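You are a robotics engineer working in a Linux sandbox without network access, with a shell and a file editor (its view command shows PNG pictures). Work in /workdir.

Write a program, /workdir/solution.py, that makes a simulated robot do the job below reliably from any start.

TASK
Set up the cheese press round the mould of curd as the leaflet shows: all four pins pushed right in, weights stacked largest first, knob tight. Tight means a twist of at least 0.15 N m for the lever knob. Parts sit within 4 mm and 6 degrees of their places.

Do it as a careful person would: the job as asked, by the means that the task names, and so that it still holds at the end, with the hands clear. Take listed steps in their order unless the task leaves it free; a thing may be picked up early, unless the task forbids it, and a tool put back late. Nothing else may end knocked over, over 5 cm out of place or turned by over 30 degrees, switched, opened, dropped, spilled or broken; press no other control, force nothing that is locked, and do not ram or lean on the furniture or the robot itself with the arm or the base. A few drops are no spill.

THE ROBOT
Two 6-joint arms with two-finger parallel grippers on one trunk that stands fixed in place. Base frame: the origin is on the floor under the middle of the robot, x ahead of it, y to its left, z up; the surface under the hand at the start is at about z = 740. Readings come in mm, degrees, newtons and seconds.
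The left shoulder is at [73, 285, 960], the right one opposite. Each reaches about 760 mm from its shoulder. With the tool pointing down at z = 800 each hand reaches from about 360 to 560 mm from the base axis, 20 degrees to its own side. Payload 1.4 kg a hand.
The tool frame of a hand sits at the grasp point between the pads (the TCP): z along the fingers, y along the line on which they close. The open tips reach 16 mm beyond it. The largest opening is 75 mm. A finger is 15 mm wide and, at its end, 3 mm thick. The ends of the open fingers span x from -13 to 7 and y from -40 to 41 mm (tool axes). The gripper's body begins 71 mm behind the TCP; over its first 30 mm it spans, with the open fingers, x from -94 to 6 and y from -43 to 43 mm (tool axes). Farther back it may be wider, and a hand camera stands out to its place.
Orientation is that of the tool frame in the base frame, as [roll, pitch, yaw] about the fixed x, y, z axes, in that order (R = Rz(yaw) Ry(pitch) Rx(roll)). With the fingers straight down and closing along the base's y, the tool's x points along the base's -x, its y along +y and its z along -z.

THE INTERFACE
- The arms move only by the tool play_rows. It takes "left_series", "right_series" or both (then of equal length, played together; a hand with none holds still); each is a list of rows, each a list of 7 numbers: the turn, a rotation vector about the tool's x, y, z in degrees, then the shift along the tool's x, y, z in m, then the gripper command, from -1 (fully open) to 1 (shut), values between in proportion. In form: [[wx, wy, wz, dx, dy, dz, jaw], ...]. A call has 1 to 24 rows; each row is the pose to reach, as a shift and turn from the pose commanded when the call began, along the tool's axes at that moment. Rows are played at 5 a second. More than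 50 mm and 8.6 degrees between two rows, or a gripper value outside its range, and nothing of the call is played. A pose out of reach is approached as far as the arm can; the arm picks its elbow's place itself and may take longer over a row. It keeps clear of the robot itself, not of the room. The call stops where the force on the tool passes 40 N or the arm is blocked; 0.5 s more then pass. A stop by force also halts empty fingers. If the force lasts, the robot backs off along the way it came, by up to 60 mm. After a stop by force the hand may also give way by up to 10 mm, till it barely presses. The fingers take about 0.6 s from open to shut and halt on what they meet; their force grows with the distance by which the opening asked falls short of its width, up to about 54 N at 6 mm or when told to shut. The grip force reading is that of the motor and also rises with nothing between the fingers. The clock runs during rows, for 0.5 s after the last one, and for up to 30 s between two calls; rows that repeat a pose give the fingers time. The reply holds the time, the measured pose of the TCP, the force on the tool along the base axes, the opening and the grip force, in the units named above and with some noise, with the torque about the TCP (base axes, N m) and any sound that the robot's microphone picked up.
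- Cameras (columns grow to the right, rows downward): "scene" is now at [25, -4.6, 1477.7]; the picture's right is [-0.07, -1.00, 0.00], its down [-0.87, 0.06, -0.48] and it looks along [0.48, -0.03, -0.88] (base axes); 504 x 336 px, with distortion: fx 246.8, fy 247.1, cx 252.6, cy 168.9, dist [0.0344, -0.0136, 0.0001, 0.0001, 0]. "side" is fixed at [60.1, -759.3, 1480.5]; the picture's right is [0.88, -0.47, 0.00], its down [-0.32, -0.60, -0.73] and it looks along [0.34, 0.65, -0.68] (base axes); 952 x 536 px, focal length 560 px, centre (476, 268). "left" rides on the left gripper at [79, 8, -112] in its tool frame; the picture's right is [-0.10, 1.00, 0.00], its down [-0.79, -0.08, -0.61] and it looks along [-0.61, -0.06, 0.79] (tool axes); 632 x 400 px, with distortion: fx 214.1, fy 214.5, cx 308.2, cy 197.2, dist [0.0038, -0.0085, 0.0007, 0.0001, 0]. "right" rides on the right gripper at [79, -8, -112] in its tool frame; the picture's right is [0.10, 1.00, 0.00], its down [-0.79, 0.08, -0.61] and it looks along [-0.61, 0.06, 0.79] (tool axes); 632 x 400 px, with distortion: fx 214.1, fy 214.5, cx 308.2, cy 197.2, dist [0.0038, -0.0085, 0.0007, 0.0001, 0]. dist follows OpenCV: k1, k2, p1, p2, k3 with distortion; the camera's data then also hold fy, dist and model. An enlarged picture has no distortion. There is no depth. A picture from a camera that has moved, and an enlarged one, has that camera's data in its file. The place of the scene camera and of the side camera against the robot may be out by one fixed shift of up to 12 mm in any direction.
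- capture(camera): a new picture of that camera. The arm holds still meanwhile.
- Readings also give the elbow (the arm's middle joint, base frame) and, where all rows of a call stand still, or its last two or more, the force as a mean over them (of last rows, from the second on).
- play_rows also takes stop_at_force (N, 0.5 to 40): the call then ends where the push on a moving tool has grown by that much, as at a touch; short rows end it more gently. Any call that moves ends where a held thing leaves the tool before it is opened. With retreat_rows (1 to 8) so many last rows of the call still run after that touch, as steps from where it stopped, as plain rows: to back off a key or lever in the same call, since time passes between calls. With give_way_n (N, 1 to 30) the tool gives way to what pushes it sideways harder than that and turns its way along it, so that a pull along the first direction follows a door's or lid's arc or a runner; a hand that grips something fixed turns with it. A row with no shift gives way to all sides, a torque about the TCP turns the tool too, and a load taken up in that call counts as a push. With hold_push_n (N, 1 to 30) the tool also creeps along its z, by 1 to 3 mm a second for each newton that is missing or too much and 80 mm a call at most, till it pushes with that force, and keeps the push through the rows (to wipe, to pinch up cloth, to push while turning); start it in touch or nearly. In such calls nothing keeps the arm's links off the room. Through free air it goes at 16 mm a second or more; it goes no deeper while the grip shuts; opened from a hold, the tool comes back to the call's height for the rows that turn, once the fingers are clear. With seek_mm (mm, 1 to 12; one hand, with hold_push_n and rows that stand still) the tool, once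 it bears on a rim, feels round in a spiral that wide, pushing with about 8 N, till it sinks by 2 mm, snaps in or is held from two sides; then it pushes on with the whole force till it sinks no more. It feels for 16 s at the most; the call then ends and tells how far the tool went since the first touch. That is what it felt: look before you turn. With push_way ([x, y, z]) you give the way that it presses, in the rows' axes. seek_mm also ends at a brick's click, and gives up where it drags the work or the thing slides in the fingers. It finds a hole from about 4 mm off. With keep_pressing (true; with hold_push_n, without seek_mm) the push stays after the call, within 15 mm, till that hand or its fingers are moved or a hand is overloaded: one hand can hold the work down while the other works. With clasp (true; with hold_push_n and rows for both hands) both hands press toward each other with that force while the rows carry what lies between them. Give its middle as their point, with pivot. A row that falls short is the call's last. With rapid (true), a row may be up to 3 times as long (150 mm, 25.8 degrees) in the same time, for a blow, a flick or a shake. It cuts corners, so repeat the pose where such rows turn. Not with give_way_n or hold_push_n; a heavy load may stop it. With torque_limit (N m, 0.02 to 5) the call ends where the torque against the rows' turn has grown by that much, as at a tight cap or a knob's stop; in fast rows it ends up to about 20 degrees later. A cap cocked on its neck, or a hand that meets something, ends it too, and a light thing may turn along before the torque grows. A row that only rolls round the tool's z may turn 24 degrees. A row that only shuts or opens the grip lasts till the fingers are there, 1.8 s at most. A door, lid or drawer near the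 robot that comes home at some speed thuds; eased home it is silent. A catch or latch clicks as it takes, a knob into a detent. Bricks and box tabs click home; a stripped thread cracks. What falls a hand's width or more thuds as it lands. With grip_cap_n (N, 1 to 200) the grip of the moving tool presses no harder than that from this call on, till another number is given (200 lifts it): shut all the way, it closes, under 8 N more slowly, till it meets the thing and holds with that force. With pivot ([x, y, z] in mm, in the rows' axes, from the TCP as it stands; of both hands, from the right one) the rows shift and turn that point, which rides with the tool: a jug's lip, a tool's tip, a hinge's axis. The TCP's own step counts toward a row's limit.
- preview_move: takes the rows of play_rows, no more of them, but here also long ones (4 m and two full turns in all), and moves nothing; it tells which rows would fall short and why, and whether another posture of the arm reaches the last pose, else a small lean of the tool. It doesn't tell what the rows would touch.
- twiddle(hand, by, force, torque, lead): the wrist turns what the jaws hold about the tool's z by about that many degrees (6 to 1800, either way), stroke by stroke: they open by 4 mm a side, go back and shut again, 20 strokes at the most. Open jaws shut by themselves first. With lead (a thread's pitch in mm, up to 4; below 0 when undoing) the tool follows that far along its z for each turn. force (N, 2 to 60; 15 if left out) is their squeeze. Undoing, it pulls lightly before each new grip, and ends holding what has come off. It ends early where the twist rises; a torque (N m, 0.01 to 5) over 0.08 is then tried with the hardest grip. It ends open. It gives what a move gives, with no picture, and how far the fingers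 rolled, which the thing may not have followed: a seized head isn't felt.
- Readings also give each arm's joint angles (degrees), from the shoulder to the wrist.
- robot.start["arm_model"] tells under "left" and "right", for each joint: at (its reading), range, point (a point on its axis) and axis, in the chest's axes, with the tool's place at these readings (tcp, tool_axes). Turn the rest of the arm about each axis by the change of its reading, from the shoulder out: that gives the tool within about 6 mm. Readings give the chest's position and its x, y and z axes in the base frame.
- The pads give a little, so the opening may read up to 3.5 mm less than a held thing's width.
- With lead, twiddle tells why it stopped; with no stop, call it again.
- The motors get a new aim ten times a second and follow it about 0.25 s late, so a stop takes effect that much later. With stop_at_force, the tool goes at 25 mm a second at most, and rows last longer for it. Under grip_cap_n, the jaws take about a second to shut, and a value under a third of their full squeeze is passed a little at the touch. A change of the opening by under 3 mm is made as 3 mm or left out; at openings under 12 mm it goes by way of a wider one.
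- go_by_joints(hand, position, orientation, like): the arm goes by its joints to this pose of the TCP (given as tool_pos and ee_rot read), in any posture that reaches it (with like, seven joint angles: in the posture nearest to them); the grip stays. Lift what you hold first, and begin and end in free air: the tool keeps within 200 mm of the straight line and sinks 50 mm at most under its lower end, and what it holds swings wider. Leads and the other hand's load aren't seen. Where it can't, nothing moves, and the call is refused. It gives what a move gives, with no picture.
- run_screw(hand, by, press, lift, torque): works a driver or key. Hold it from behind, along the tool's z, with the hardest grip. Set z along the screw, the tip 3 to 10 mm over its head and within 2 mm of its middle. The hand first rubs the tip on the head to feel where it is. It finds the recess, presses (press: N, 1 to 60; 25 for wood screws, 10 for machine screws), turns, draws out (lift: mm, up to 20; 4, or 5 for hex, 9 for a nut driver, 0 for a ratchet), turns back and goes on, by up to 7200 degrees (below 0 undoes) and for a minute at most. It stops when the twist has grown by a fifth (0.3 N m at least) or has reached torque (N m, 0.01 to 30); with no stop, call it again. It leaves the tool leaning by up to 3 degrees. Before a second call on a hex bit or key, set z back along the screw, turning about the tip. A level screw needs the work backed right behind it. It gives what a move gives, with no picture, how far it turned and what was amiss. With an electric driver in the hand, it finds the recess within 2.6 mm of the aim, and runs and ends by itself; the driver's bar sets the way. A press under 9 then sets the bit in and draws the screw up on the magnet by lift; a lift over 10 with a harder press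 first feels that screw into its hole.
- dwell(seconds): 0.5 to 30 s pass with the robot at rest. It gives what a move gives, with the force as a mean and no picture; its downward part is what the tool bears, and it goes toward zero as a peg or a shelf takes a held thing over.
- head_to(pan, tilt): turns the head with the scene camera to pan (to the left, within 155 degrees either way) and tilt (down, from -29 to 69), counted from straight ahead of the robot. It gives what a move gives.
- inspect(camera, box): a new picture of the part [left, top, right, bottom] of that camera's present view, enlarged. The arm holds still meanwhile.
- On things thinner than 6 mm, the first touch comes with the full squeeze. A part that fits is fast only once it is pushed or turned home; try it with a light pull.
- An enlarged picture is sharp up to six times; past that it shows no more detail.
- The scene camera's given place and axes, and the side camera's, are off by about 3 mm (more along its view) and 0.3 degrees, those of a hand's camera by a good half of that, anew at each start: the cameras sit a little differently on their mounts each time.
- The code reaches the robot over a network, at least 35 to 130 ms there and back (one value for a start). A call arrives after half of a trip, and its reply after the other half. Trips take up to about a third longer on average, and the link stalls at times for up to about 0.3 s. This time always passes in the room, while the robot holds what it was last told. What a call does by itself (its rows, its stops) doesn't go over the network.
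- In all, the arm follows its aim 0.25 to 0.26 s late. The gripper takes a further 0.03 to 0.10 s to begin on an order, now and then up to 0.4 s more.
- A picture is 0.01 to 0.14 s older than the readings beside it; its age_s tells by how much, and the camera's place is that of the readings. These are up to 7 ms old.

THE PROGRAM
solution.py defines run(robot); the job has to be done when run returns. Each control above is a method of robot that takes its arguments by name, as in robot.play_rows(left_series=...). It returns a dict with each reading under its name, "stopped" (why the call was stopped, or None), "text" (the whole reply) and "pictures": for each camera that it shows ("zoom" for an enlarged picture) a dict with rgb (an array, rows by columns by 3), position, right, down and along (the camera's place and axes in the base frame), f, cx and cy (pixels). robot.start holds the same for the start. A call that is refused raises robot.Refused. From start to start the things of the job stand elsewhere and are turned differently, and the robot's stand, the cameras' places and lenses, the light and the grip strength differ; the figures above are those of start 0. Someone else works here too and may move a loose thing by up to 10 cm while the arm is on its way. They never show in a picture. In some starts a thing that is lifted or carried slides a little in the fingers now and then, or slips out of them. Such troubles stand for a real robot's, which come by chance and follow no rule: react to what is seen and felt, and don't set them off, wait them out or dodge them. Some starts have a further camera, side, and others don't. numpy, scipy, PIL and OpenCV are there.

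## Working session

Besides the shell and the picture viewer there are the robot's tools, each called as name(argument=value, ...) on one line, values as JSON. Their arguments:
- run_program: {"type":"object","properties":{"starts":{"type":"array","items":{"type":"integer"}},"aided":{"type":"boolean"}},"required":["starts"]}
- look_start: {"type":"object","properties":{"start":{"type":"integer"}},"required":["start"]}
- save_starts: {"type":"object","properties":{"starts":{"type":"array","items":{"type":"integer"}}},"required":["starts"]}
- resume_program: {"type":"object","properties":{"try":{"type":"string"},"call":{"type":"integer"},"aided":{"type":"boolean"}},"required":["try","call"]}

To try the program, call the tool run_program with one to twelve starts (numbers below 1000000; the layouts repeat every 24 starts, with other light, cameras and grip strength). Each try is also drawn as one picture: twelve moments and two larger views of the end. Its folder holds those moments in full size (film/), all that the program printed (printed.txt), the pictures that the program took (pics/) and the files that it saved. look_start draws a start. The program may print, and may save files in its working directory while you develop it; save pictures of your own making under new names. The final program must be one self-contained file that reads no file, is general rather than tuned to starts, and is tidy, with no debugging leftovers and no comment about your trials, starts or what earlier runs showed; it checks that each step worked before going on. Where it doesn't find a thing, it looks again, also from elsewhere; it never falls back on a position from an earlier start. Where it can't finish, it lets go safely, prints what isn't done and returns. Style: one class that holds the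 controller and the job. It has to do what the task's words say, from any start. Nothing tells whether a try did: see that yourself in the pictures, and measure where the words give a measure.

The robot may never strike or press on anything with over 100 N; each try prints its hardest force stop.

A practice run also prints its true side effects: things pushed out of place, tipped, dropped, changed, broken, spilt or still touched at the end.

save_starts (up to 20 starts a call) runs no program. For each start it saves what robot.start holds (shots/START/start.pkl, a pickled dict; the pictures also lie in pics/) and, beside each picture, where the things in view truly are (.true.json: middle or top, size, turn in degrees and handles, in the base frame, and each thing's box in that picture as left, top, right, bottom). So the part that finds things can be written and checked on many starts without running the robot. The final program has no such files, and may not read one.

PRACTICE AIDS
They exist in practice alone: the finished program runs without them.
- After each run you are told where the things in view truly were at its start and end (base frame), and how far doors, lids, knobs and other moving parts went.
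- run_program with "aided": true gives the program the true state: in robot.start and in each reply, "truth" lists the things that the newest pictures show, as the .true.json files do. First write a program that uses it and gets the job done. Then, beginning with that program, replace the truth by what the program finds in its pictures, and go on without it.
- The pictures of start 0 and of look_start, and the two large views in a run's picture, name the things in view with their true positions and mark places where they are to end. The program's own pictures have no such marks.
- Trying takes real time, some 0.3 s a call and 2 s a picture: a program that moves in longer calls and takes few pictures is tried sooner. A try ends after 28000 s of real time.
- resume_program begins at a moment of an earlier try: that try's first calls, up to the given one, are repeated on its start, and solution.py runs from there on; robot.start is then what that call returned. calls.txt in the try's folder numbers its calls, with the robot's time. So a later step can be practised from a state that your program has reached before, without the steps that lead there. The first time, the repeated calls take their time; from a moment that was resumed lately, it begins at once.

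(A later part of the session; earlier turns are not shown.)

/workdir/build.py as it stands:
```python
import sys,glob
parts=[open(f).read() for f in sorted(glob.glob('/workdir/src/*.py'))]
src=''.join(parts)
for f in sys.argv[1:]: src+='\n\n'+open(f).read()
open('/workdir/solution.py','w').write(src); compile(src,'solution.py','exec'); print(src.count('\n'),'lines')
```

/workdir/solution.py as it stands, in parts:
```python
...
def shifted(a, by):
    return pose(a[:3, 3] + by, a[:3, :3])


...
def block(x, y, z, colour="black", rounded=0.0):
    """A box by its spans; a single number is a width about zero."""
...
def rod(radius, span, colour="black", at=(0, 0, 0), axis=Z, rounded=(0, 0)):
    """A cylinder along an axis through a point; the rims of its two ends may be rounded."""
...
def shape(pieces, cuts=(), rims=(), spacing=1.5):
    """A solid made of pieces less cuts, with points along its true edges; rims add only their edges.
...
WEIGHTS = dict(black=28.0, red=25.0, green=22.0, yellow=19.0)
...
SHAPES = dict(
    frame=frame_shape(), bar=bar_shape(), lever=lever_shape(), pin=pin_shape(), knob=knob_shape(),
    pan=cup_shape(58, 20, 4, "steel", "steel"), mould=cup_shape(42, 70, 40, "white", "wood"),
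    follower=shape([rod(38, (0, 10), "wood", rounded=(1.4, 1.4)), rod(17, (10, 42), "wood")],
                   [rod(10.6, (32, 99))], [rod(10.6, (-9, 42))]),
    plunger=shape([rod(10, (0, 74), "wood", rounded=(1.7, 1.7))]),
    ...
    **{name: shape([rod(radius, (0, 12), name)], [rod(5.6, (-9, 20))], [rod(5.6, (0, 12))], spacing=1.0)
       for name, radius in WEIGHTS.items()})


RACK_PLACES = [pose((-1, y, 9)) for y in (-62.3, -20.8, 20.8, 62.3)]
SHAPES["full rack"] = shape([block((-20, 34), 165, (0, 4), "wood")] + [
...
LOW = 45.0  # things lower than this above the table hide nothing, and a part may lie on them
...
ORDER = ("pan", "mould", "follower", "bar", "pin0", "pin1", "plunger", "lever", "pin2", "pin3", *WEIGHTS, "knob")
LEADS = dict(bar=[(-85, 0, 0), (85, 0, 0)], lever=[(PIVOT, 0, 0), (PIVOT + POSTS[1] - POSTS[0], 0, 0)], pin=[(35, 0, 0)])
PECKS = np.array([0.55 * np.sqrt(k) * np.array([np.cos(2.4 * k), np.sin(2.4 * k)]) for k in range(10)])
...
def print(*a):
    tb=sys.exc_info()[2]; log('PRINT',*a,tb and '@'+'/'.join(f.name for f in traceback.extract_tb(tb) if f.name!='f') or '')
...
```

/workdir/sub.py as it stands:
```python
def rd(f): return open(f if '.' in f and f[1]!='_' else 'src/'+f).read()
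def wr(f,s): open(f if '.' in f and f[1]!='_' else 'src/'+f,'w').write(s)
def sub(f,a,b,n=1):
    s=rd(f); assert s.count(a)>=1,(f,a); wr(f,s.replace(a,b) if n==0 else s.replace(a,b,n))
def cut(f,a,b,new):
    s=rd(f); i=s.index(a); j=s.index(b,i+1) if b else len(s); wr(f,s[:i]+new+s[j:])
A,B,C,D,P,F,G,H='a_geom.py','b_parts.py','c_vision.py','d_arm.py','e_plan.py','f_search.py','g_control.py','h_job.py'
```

```bash
cd /workdir && cat src/d_arm.py src/f_search.py; cat d8.py dl.sh
```

```text
# ----------------------------------------------------------------------------------------------- arms
# An arm's angles here: bearing, upper arm from upright, elbow, wrist pitch, wrist yaw, and roll.

STIFFNESS = np.radians([80, 80, 80, 10, 10, 10])  # N m for each degree that a joint is off its command
FRICTION = np.array([0.35, 1.3, 1.1, 1.05, 0.72, 0.6])  # how far a command must lead for the joint to move
PLAY = np.array([0.2, 0.17, 0.08, 0.08, 0.09, 0.07])  # how far a link trails its motor


def make_arm(name, model, chest):
    """An arm's dimensions and joint limits, from the robot's own model of it."""
    point, axis = np.array(model["point"]) + chest, np.array(model["axis"])
    tool = pose(np.array(model["tcp"]) + chest, Rotation.from_matrix(np.transpose(model["tool_axes"])).as_matrix())
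    wrist = point[6] + axis[6] * ((point[5] - point[6]) @ axis[6])
    arm = Record(name=name, side=1 if name == "left" else -1, base=np.r_[point[0, :2], point[1, 2]],
                 links=np.r_[np.hypot(*(point[1] - point[0])[:2]),
                             np.linalg.norm(np.diff([point[1], point[3], point[4], wrist], axis=0), axis=1)],
                 tip=-carry(inverse(tool), wrist) * [1, 0, 1])
    ranges = np.array(model["range"])
    pitches = ranges[[1, 3, 4]] + (angles_for(arm, tool)[1:4] - np.array(model["at"])[[1, 3, 4]])[:, None]
    arm.limits = np.vstack([[-120, 120], pitches, ranges[5:] - ranges[5:].mean(1, keepdims=True)])
    arm.limits[2, 0] = 12.0
    arm.read = Record(base=arm.base, links=arm.links, tip=arm.tip)  # the arm as its readings take it to be
    arm.faults = belief(np.r_[np.zeros(12), 0.06, 0.05, 0.35, np.zeros(6)],
                        np.r_[np.full(6, 0.2), 0.6, 0.5, 0.5, 2.3, 1.8, 2.2, 0.03, 0.15, 0.3, 4.5, 3.5, 2, 2, 2, 2])
    offsetting = np.eye(21)  # readings are zeroed such that offsets hardly shift a hand that points straight down
    offsetting[15:18, 6:12] = -joint_rates(arm, np.array([0, 10, 80, 90, 0, 0]))[3:]
    arm.faults.cov = offsetting @ arm.faults.cov @ offsetting.T
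    arm.drag = belief(np.r_[np.zeros(6), FRICTION, 0], np.r_[np.full(6, 0.4), 0.25 * FRICTION, 0])  # sag, friction, kg
    return arm


def angles_for(arm, tools):
    """The joint angles that give tool poses; not numbers where a pose is too far off."""
    tools = np.asarray(tools)
    wrist = tools[..., :3, 3] - tools[..., :3, :3] @ arm.tip - arm.base
    swing = np.arctan2(wrist[..., 1], wrist[..., 0])
    out = np.stack([np.cos(swing), np.sin(swing), 0 * swing], -1)
    across, ahead = np.cross(Z, out), tools[..., :3, 2]
    pitch = np.arctan2((ahead * out).sum(-1), ahead[..., 2]) % (2 * np.pi)
    yaw = np.arcsin(np.clip((ahead * across).sum(-1), -1, 1))
    under = out * np.cos(pitch)[..., None] - Z * np.sin(pitch)[..., None]
    roll = np.arctan2(-(under * tools[..., :3, 1]).sum(-1), (under * tools[..., :3, 0]).sum(-1))
    offset, upper, fore, link = arm.links
    far = np.hypot(wrist[..., 0], wrist[..., 1]) - offset - link * np.sin(pitch)
    high = wrist[..., 2] - link * np.cos(pitch)
    cosine = (far ** 2 + high ** 2 - upper ** 2 - fore ** 2) / (2 * upper * fore)
    elbow = np.arccos(np.where(np.abs(cosine) <= 1, cosine, np.nan))
    lean = np.arctan2(far, high) - np.arctan2(fore * np.sin(elbow), upper + fore * np.cos(elbow))
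    return np.degrees(np.stack([swing, lean, elbow, pitch - lean - elbow, yaw, roll], -1))


def chain(arm, angles):
    """The tool poses at joint angles, with a point on each joint's axis and that axis."""
    q = np.radians(angles)[..., None]
    out = np.cos(q[..., 0, :]) * X + np.sin(q[..., 0, :]) * Y
    across, points = np.cross(Z, out), [arm.base + 0 * out, arm.base + arm.links[0] * out]
    for k in (1, 2, 3):
        pitch = q[..., 1:k + 1, :].sum(-2)
        link = np.sin(pitch) * out + np.cos(pitch) * Z
        points.append(points[-1] + arm.links[k] * link)
    under = np.cross(across, link)
    ahead = np.cos(q[..., 4, :]) * link + np.sin(q[..., 4, :]) * across
    x_axis = np.cos(q[..., 5, :]) * under + np.sin(q[..., 5, :]) * np.cross(ahead, under)
    tools = np.zeros(out.shape[:-1] + (4, 4))
    tools[..., :3, :3] = np.stack([x_axis, np.cross(ahead, x_axis), ahead], -1)
    tools[..., :3, 3], tools[..., 3, 3] = points[-1] + tools[..., :3, :3] @ arm.tip, 1
    return tools, np.stack([*points, points[-1]], -2), np.stack([Z + 0 * out, across, across, across, -under, ahead], -2)


def tool_at(arm, angles):
    return chain(arm, angles)[0]


def joint_rates(arm, angles):
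    """The tool's turn and shift for a degree of each joint (6 by 6)."""
    tools, points, axes = chain(arm, angles)
    return np.concatenate([axes, np.radians(np.cross(axes, tools[..., None, :3, 3] - points))], -1).swapaxes(-1, -2)


def torques(arm, angles, force, point):
    """The joint torques (N m) that balance a force at a point of the tool."""
    tools, points, axes = chain(arm, angles)
    levers = np.cross(axes, (tools[..., :3, :] @ np.r_[point, 1])[..., None, :] - points)
    return (levers * np.asarray(force)[..., None, :]).sum(-1) / 1000


def fault_rates(arm, angles):
    """How far the joints truly stand from their readings for a unit of each of their faults (6 by 15).

    These are offsets that hold near the present posture, lasting offsets, and the give of three joints under load.
    An arm's other six faults are shifts of its base and of its tool.
    """
    _, points, axes = chain(arm, angles)
    load = torques(arm, angles, -9.81 * Z * arm.drag.mean[12], arm.centre) - [0, 6.5, 4.5, 0.5, 0, 0]
    for joint, weight in ((2, 12.0), (3, 5.0), (4, 14.0)):
        lever = np.cross(axes[..., :joint, :], points[..., joint:joint + 1, :] - points[..., :joint, :])
        load[..., :joint] -= lever[..., 2] * weight / 1000
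    same = np.broadcast_to(np.eye(6), load.shape + (6,))
    return np.concatenate([same, same, (same * load[..., None])[..., 1:4]], -1)


def joint_faults(arm, angles):
    return fault_rates(arm, angles) @ arm.faults.mean[:15]


def tool_rates(arm, angles):
    """The tool's turn and shift for a unit of each of an arm's faults (6 by 21)."""
    shifts = np.c_[np.eye(3), tool_at(arm, angles)[:3, :3]]
    return np.c_[joint_rates(arm, angles) @ fault_rates(arm, angles), np.vstack([0 * shifts, shifts])]


def amend(arm, change):
    """Changes what is believed of an arm's faults."""
    arm.faults.mean = arm.faults.mean + change
    arm.base, arm.tip = arm.read.base + arm.faults.mean[15:18], arm.read.tip + arm.faults.mean[18:]


def belief(mean, spread):
    return Record(mean=np.array(mean, float), cov=np.diag(np.square(spread, dtype=float)))


def loosen(state, spread):
    """Widens a belief in its first few values."""
    state.cov = state.cov + np.diag(np.pad(np.square(spread), (0, len(state.cov) - len(spread))))


def snapshot(records):
    return [(record, dict(vars(record))) for record in records]


def restore(saved):
    for record, values in saved:
        vars(record).update(values)


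def leeway(arm, angles):
    """How far the joint that is nearest to a limit is from it."""
    return np.nan_to_num(np.minimum(angles - arm.limits[:, 0], arm.limits[:, 1] - angles), nan=-99).min(-1)


def aim(position, heading, tilt):
    """A tool pose with its jaws level, its fingers tilted from straight down toward the heading."""
    return pose(position, turn(Z * heading) @ turn(-Y * tilt) @ np.diag([-1.0, 1.0, -1.0]))


# ------------------------------------------------------------------------------------------ searching

WORK_AREA, CELL = np.array([(130, -830), (900, 830)]), 3.0
# How the colours show against the table's, in light and in shade: the features' means and spreads.
PALETTE = (("table", (0.01, 0, 0), (0.05, 0.028, 0.007)), ("table", (-0.22, -0.02, -0.017), (0.14, 0.055, 0.013)),
           ("wood", (0.1, 0.49, 0.035), (0.09, 0.07, 0.015)), ("wood", (-0.23, 0.69, 0.06), (0.17, 0.11, 0.03)),
           ("white steel shiny", (0.19, 0.23, -0.015), (0.15, 0.07, 0.012)),
           ("brown", (-0.23, 0.58, -0.13), (0.18, 0.08, 0.025)), ("black", (-0.52, 0.06, -0.06), (0.18, 0.045, 0.012)),
           ("red", (-0.17, 0.69, -0.43), (0.16, 0.11, 0.06)), ("green", (-0.19, 0.04, 0.34), (0.16, 0.04, 0.05)),
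           ("yellow", (0.14, 0.64, 0.19), (0.12, 0.08, 0.027)))
UNMODELLED = ("robot", "hand", "leaflet", "stranger", "unseen")  # things whose looks aren't known
TWINS = dict(knob=(0, 30), frame=(0, 180), lever=(0, 180), pin=(0, 180))  # turns that only edges tell apart
LOW = 45.0  # things lower than this above the table hide nothing, and a part may lie on them


def in_view(view, points):
    pixels, depth = project(view, points)
    return (depth > 20) & (pixels > 0).all(-1) & (pixels < view.size - 1).all(-1)


def within(lines, points, margin):
    return (points[..., :2] @ lines[:, :2].T + lines[:, 2]).max(-1) < -margin


def in_reach(points):
    return np.hypot(points[..., 0] - 73, np.abs(points[..., 1]) - 285) < 730


def grid(area, height=0.0, cell=CELL):
    xs, ys = np.meshgrid(*[np.arange(low, high, cell) for low, high in area.T], indexing="ij")
    return np.stack([xs, ys, 0 * xs + TABLE + height], -1)


def colour_shares(view):
    """For each colour of the palette, how likely each pixel is to show it."""
    if not hasattr(view, "shares"):
        features = np.log(cv2.GaussianBlur(view.rgb, (0, 0), 0.7) + 10) @ FEATURES.T.astype(np.float32)
        points = grid(np.array([(220, -600), (650, 700)]), 0, 6)
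        columns, rows = project(view, points[in_view(view, points)])[0].astype(int).T
        samples = features[rows, columns]
        blue = samples[(samples[:, 1] < -0.1) & (samples[:, 0] > 3.4)]
        features -= np.median(blue, 0) if len(blue) > 50 else (3.79, -0.27, 0.01)
        odds = np.array([(4 + (((features - mean) / spread) ** 2).sum(-1)) ** -3.5 / spread.prod()
                         for mean, spread in np.float32([row[1:] for row in PALETTE])])
        view.shares = odds / odds.sum(0)
    return view.shares


def covered(view, things, margin=1):
    """The pixels that things take up: for each colour, and last those of their tall pieces."""
    masks = np.zeros((len(COLOUR) + 1, *view.size[::-1]), np.uint8)
    for thing in things:
        for piece in thing.form.pieces:
            corners = carry(thing.pose, piece.corners)
            pixels, depth = project(view, corners)
            layers = [*COLOUR.values()] if thing.kind in UNMODELLED else [piece.colour]
            for layer in layers + [-1] * int(corners[:, 2].max() > TABLE + LOW) if depth.min() > 5 else ():
                cv2.fillConvexPoly(masks[layer], cv2.convexHull(pixels.round().astype(np.int32)), 1)
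    return np.array([cv2.dilate(mask, np.ones((2 * margin + 1,) * 2)) for mask in masks]) > 0


def evidence(view, form, known, table):
    """How much each pixel on the table speaks for a shape, by a colour of its own that is unaccounted for, or against."""
    margins = [copy_at(thing, shifted(thing.pose, (x, y, 0)))
               for thing in known if thing.kind == "leaflet" for x in (-22, 22) for y in (-22, 22)]
    masks, (result, top) = covered(view, known + margins), np.zeros((2, *view.size[::-1]), np.float32)
    masks[COLOUR["table"]], doubt = True, np.where(masks[-1], np.float32(-0.2), np.float32(-1))
    for (names, *_), share in zip(PALETTE, colour_shares(view)):
        colours = [COLOUR[name] for name in names.split()]
        own = bool(form.colours & set(colours))
        result += share * np.where(masks[colours].any(0), doubt * (0.3 if own else 1), np.float32(1 if own else -0.3))
    points = grid(WORK_AREA, 0, 6)
    pixels = project(view, points[in_view(view, points) & within(table, points, 6)])[0].round().astype(np.int32)
    return result * (cv2.fillConvexPoly(top, cv2.convexHull(pixels), 1) if len(pixels) else 0)


def plan_view(views, images, area, height=0.0):
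    """Images that go with the views, laid on a level plane; later views go over earlier ones."""
    points = grid(area, height)
    result = np.zeros(points.shape[:2], np.float32)
    for view, image in zip(views, images):
        pixels, depth = project(view, points)
        pixels[depth < 20] = -9
        cv2.remap(image, pixels.astype(np.float32), None, cv2.INTER_LINEAR, result, cv2.BORDER_TRANSPARENT)
    return result


def filling(form, lie):
    """Evenly spread points that fill a shape as it lies on the ground, in a few level slices."""
    corners = carry(lie, form.edges[:, :3])
    low, high = corners.min(0), corners.max(0)
    shares = np.arange(1, 8000)[:, None] * 1.22074 ** -np.arange(1.0, 4.0) % 1
    points, slices = low + shares * (high - low), steps(0, high[2], np.clip(form.radius / 8, 5, 16))
    points[:, 2] = slices[(shares[:, 2] * len(slices)).astype(int)]
    return points[distance(form, carry(inverse(lie), points)) < 0.5][:int(60 + form.radius / 2)]


def likely_places(views, images, form, lie, yaws, table, count):
    """The poses on the table at which a shape takes in most of the evidence, with the mean of that."""
    points, spots = filling(form, lie), grid(WORK_AREA, 0, 10)
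    spots = spots[np.any([in_view(view, spots) for view in views], 0) & within(table, spots, -20)][:, :2]
    if len(spots) < 4:
        return []
    pad = int(np.hypot(points[:, 0], points[:, 1]).max() / CELL) + 2
    area = np.array([spots.min(0) - pad * CELL, spots.max(0) + (pad + 1) * CELL])
    cells = grid(area)
    layers = {height: plan_view(views, images, area, height) for height in np.unique(points[:, 2])}
    cells = cells[pad:-pad, pad:-pad]
    best, turned = np.zeros((2, *cells.shape[:2]), np.float32)
    for yaw in yaws:
        offsets = (points @ turn(Z * yaw)[:2].T / CELL).round().astype(int) + pad
        score = np.zeros_like(best)
        for (i, j), height in zip(offsets, points[:, 2]):
            score += layers[height][i:i + len(best), j:j + best.shape[1]]
        turned[score > best] = yaw
        best = np.maximum(best, score)
    best *= (within(table, cells, 0) & in_reach(cells)) / np.float32(len(points))
    found = []
    while len(found) < count and best.max() > 0.05:
        i, j = np.unravel_index(best.argmax(), best.shape)
        found.append((best[i, j], upright(cells[i, j], turned[i, j]) @ lie))
        cv2.circle(best, (int(j), int(i)), int(min(form.radius, 45) / CELL), 0, -1)
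    return found


def settle(form, place, view, props):
    """Slides a pose along the line of sight to where the shape rests on one of the props, or else on the table."""
    centre, bottom = carry(place, form.centre), carry(place, form.edges[:, :3])[:, 2].min()
    heights, sight = np.arange(0.0, 200.0, 1.5), view.pose[:3, 3] - centre
    shifts = np.outer(heights + TABLE - bottom, sight / max(sight[2], 30))
    free = gaps_between(props, part_spheres(form, place)[:, :3] + shifts[:, None], 0.0, 5.0) > -2.5
    rests = [k + 1 for k in np.flatnonzero(free[1:-1] & ~free[:-2]) + 1
             if heights[k] < 6 or cast(props, centre + shifts[k], -Z[None])[0][0] < centre[2] - bottom + 8]
    return shifted(place, shifts[max([k for k in rests if heights[k] < LOW], default=0 if free[0] else min(rests, default=0))])


def judge(view, image, thing, known, turns, shifts):
    """Fits a thing to a view within the turns and shifts, and scores how well its edges and colours are borne out."""
    fit([view], [thing], [freedom([thing], carry(thing.pose, thing.form.centre), turns, shifts)], known, 1, (4, 2.5))
    inside, near, around = [covered(view, [thing], margin).any(0) for margin in (0, 2, 5)]
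    weight = cv2.blur(inside.astype(np.float32), (3, 3)) ** 4
    match = ((image * weight).sum() - 0.5 * np.maximum(image[around & ~near], 0).sum()) / (weight.sum() + 10)
    thing.score = thing.support * min(thing.seen / 15, 1) + 0.5 * match
    return thing


def search(views, kind, known, table, dropped=False):
    """Looks for a thing among the known ones; gives what it finds, the likeliest first.

    A part that may have been dropped is also looked for toppled, lying on other things and propped against them.
    """
    form, finds = SHAPES[kind], []
    images = [evidence(view, form, known, table) for view in views]
    blots = [cv2.dilate(cv2.erode(image, np.ones((3, 3))), np.ones((5, 5))) for image in images]

    def try_out(place, turns, shifts, handicap, props):
        points = carry(place, list(itertools.product(*zip(form.low, form.high))))
        view, image = max(zip(views, images), key=lambda pair: (in_view(pair[0], points).sum(), pair[0].focal[0]))
        thing = Record(kind=kind, form=form, pose=settle(form, place, view, props), handicap=handicap)
        finds.append(judge(view, image, thing, known, turns, shifts))
        thing.pose, thing.score = settle(form, thing.pose, view, props), thing.score - handicap

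    props = [thing for thing in known if dropped and thing.kind not in UNMODELLED]
    for tumble in [0] + (TUMBLES[kind].angles if dropped and kind in TUMBLES else []):
        plain = kind in ROUND and tumble % 180 == 0
        yaws = [0] if plain else range(-20, 21, 4) if kind == "leaflet" else range(0, 360, 5 if form.radius > 60 else 10)
        turns, shift = 0 if plain and kind != "knob" else np.clip(400 / form.radius, 3, 10), max(form.radius / 25, 5)
        places = likely_places(views, blots, form, lying(kind, tumble), yaws, table, 5)
        for (share, place), yaw in itertools.product(places, TWINS.get(kind, (0,))):
            if share > 0.5 * places[0][0]:
                place, handicap = about(place[:3, 3], Z * yaw) @ place, 0.05 * (tumble != 0)
                try_out(place, (0, 0, turns), (shift, shift, 0), handicap, props)
                if finds[-1].pose[2, 3] > place[2, 3] + 3:
                    try_out(place, (0, 0, turns), (shift, shift, 0), handicap + 0.03, ())
    for thing in sorted(finds, key=lambda thing: -thing.score)[:3 * dropped]:
        try_out(thing.pose, (9, 9, 3), 4, thing.handicap + 0.1, props)
    return sorted(finds, key=lambda thing: -thing.score)


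def lies_alike(thing, place):
    """Whether a thing lies much as it would at another pose."""
    length, angle = apart(thing.pose, place)
    return length < 15 and (angle_between(thing.pose[:3, 2], place[:3, 2]) if thing.kind in ROUND else angle) < 25


def table_top(views):
    """The lines that bound as much of the table as the pictures show."""
    blue = (plan_view(views, [colour_shares(view)[:2].sum(0) for view in views], WORK_AREA) > 0.7).astype(np.uint8)
    _, labels, stats, _ = cv2.connectedComponentsWithStats(cv2.morphologyEx(blue, cv2.MORPH_OPEN, np.ones((5, 5))))
    large = 1 + np.flatnonzero(stats[1:, cv2.CC_STAT_AREA] > 2000)
    return ConvexHull(WORK_AREA[0] + CELL * np.argwhere(np.isin(labels, large))).equations


def strangers(views, known, table):
    """Tall obstacles over the large patches of the table that neither show its colour nor are explained."""
    points = grid(WORK_AREA)
    images = [(1 - colour_shares(view)[:2].sum(0)) * ~covered(view, known).any(0) for view in views]
    odd = (plan_view(views, images, WORK_AREA) > 0.9) & within(table, points, 10)
    count, labels = cv2.connectedComponents(cv2.morphologyEx(odd.astype(np.uint8), cv2.MORPH_OPEN, np.ones((9, 9))))
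    patches = [points[labels == k] for k in range(1, count) if (labels == k).sum() * CELL ** 2 > 2500]
    rims = [cv2.boxPoints(cv2.minAreaRect(patch[:, :2].astype(np.float32))).round() for patch in patches]
    return [Record(kind="stranger", pose=pose(), form=shape(
        [hull([(*corner, z) for corner in rim for z in (TABLE, TABLE + 280)])], spacing=500)) for rim in rims]
def run(robot):
    job=begin(robot); job.survey(); world(job)
    rng=np.random.default_rng(int(abs(job.parts['frame'].pose[1,3])*1000))
    names=['pin0','pin3','knob','plunger','follower','mould','pan','bar','lever','black','red','green','yellow','knob','lever']
    for name in list(dict.fromkeys(rng.permutation(names)))[:6]:
        part=job.parts[name]; todo=[1]
        def step(part):
            job.set_upright(part)
            spots=free_spots(part,job.others(part),job.on_table,32)
            spots=spots[(np.abs(spots[:,1,3]-job.parts['frame'].pose[1,3])<480)&(spots[:,0,3]>300)]
            spots=spots[rng.permutation(len(spots))[:8]]
            plan=best_carry(job.arms,part,seat([g for s in spots for g in alike(part.kind,s)[::3]]),job.others(part))
            if not plan: raise Trouble('no plan')
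            job.take(part,plan); arm=plan.arm
            if todo:
                todo.pop(); base=rng.random()<0.35 and part.form.radius<60
                for k in range(200):
                    h=rng.uniform(40,220); goal=shifted(plan.goal,h*Z)
                    if base and k<150: goal[:2,3]=carry(job.parts['frame'].pose,(rng.uniform(100,140),rng.uniform(-45,45),0))[:2]; goal[2,3]+=30
                    tool=goal@inverse(arm.in_hand); t=rng.uniform(-45,45)
                    tool=about(tool[:3,3],t*(tool[:3,0] if part.kind in('bar','lever') else tool[:3,1])*(part.kind!='mould'))@tool
                    q=angles_for(arm,tool)
                    if leeway(arm,q)>10 and room_for(arm,q[None],job.spheres(arm),job.others(part))[0]>25: break
                job.travel(arm,tool); log('DROP',name,'h %.0f tilt %.0f base %d'%(h,t,base),carry(part.pose,part.form.centre))
                if part.kind in('pan','mould'): job.rest(arm,8,grip_cap_n=1)
                held=arm.held; arm.held=None; arm.jaw=1-min(arm.width+10,75)/37.5
                job.slide(arm,shifted(tool,(*rng.normal(size=2)*10,15)),free=False,grip_cap_n=200); arm.jaw=1; arm.held=held; job.rest(arm,5)
            job.lay(arm,plan.goal); job.look(arm,part); log('LAID',name,'%.2f'%part.support,[(t['centre'],t['tilt']) for t in Spy.truth if NAMES[t['name']]==part.kind][:4])
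        try:
            ok=job.persist(step,part); log('RESULT',name,ok)
            if not ok:
                job.persist(job.stand_clear)
                if part.lost: part.lost=False; part.pose=None
        except Exception: log(traceback.format_exc()); break
    job.persist(job.stand_clear); job.table_views()
ATTEMPTS=4
#!/bin/bash
for d in runs/$1_*; do echo "## $d"; grep -E "DROP|FOUND|PRINT|LAID|RESULT .* False|Error|STOPPED" $d/log.txt | grep -v "slipped out\|looked for anew" | sed -e 's/array//g' -e 's/  */ /g' -e 's/\[ /[/g' -e 's/ \]/]/g' -e 's/; the commanded pose.*//' -e 's/@persist.persist\?//' -e 's/\.0\([],]\)/\1/g' -e 's/^\[\([0-9]*\) [0-9]*\]/\1/' -e 's/PRINT Mishap://' | cut -c1-${W:-150}; done
```

```bash
cd /workdir && OMP_NUM_THREADS=1 python fake.py 3 | tail -3; python build.py && awk 'length>125{print FILENAME": "FNR": "length}' solution.py; python - <<'E'
import ast,re
src=open('/workdir/solution.py').read(); t=ast.parse(src)
names=[n.name for n in ast.walk(t) if isinstance(n,ast.FunctionDef)]+[x.id for n in t.body if isinstance(n,ast.Assign) for y in n.targets for x in ast.walk(y) if isinstance(x,ast.Name)]
print([n for n in set(names) if len(re.findall(r'\b'+n+r'\b',src))<2])
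E
```

```text
3 bar:R20/4.1 >(420,-600,-150) fram:R50/2.3 >(459,-45,-119) pan:L30/1.1 moul:R35/1.1 foll:L30/1.1 bar:R35/2.4 pin0:R0/3.3 >(360,-240,-59) pin0:L35/1.4 pin1:R5/3.0 >(360,-240,-59) pin1:L35/1.3 plun:L35/1.2 leve:R30/3.9 pin2:R15/3.0 >(300,-240,-59) pin2:L30/1.4 pin3:R25/1.9 blac:R30/1.3 red:R30/1.5 gree:R30/1.6 yell:R30/1.6 knob:R30/1.1 stroke r16/40 | 7s cpu, 743s sim
2220 lines
solution.py: 322: 132
solution.py: 1005: 127
solution.py: 1278: 127
solution.py: 1717: 126
solution.py: 1730: 127
['__init__']
```

```bash
cd /workdir && for n in 322 1005 1278 1717 1730; do sed -n "$((n-1)),$((n+1))p" solution.py; echo ---; done
```

```text
SHAPES["full rack"] = shape([block((-20, 34), 165, (0, 4), "wood")] + [
    rod(radius, span, "steel", place[:3, 3], X) for place in RACK_PLACES for radius, span in ((8, (-35, -21.5)), (4, (-21.5, 35)))])

---
    grasps = grasps_of(part)
    free, behind = [min(pick_costs(arm, part, grasps, around).min() for arm in arms) for around in (things, [*things, screen])]
    return behind > free + 1.5
---
             if heights[k] < 6 or cast(props, centre + shifts[k], -Z[None])[0][0] < centre[2] - bottom + 8]
    return shifted(place, shifts[max([k for k in rests if heights[k] < LOW], default=0 if free[0] else min(rests, default=0))])

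---
            [freedom(views, before[:3, 3], (0.3, 0.3, 0), shifts)]
            + [freedom([thing], thing.pose[:3, 3], (0, 0, 3), (20, 20, 0)) for thing in free_things], widths=(4, 4, 2.5, 2.5))
        self.head_fault = views[0].pose @ inverse(before) @ self.head_fault
---
        self.table = table_top(views)
        for kind in ("frame", "leaflet", "lever", "bar", "full rack", "pan", "mould", "follower", *WEIGHTS, "plunger", "knob"):
            finds = search(views, kind, self.things, self.table)
---
```

```bash
cd /workdir && python - <<'E'
from sub import *
sub(B,'''SHAPES["full rack"] = shape([block((-20, 34), 165, (0, 4), "wood")] + [
    rod(radius, span, "steel", place[:3, 3], X) for place in RACK_PLACES for radius, span in ((8, (-35, -21.5)), (4, (-21.5, 35)))])
''','''SHAPES["full rack"] = shape(SHAPES["rack"].pieces + [rod(radius, span, "steel", place[:3, 3], X) for place in RACK_PLACES
                                                     for radius, span in ((8, (-35, -21.5)), (4, (-21.5, 35)))])
''',1)
sub(B,'''       for name, radius in WEIGHTS.items()})


RACK_PLACES''','''       for name, radius in WEIGHTS.items()})
RACK_PLACES''',1)
sub(P,'''for arm in arms) for around in (things, [*things, screen])]''','''for arm in arms)
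                    for around in (things, [*things, screen])]''',1)
sub(F,'''    return shifted(place, shifts[max([k for k in rests if heights[k] < LOW], default=0 if free[0] else min(rests, default=0))])
''','''    lowest = 0 if free[0] else min(rests, default=0)
    return shifted(place, shifts[max([k for k in rests if heights[k] < LOW], default=lowest)])
''',1)
sub(H,'''(20, 20, 0)) for thing in free_things], widths=(4, 4, 2.5, 2.5))''','''(20, 20, 0)) for thing in free_things],
            widths=(4, 4, 2.5, 2.5))''',1)
sub(H,'''        for kind in ("frame", "leaflet", "lever", "bar", "full rack", "pan", "mould", "follower", *WEIGHTS, "plunger", "knob"):
''','''        for kind in SEARCHED:
''',1)
sub(G,'''LEADS = dict(''','''SEARCHED = ("frame", "leaflet", "lever", "bar", "full rack", "pan", "mould", "follower", *WEIGHTS, "plunger", "knob")
LEADS = dict(''',1)
E
OMP_NUM_THREADS=1 python fake.py 5 | tail -1; python build.py && awk 'length>125{print FILENAME": "FNR": "length}' solution.py; cp solution.py /tmp/sol_051.py
```

```text
5 bar:R20/4.6 >(360,-540,59) fram:L50/1.3 >(445,-15,-110) pan:L25/1.1 moul:L25/1.1 foll:L25/1.0 bar:R35/2.8 pin0:R20/3.2 >(360,150,29) pin0:L25/1.3 pin1:R15/2.8 >(480,-330,29) pin1:R25/1.3 plun:L30/1.1 leve:R30/4.0 pin2:R-5/3.8 >(300,-210,-90) pin2:L30/1.3 pin3:R25/1.9 blac:R30/1.3 red:R50/3.0 gree:R50/2.4 yell:R30/1.6 knob:R35/1.1 stroke r15/40 | 7s cpu, 719s sim
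2222 lines
```

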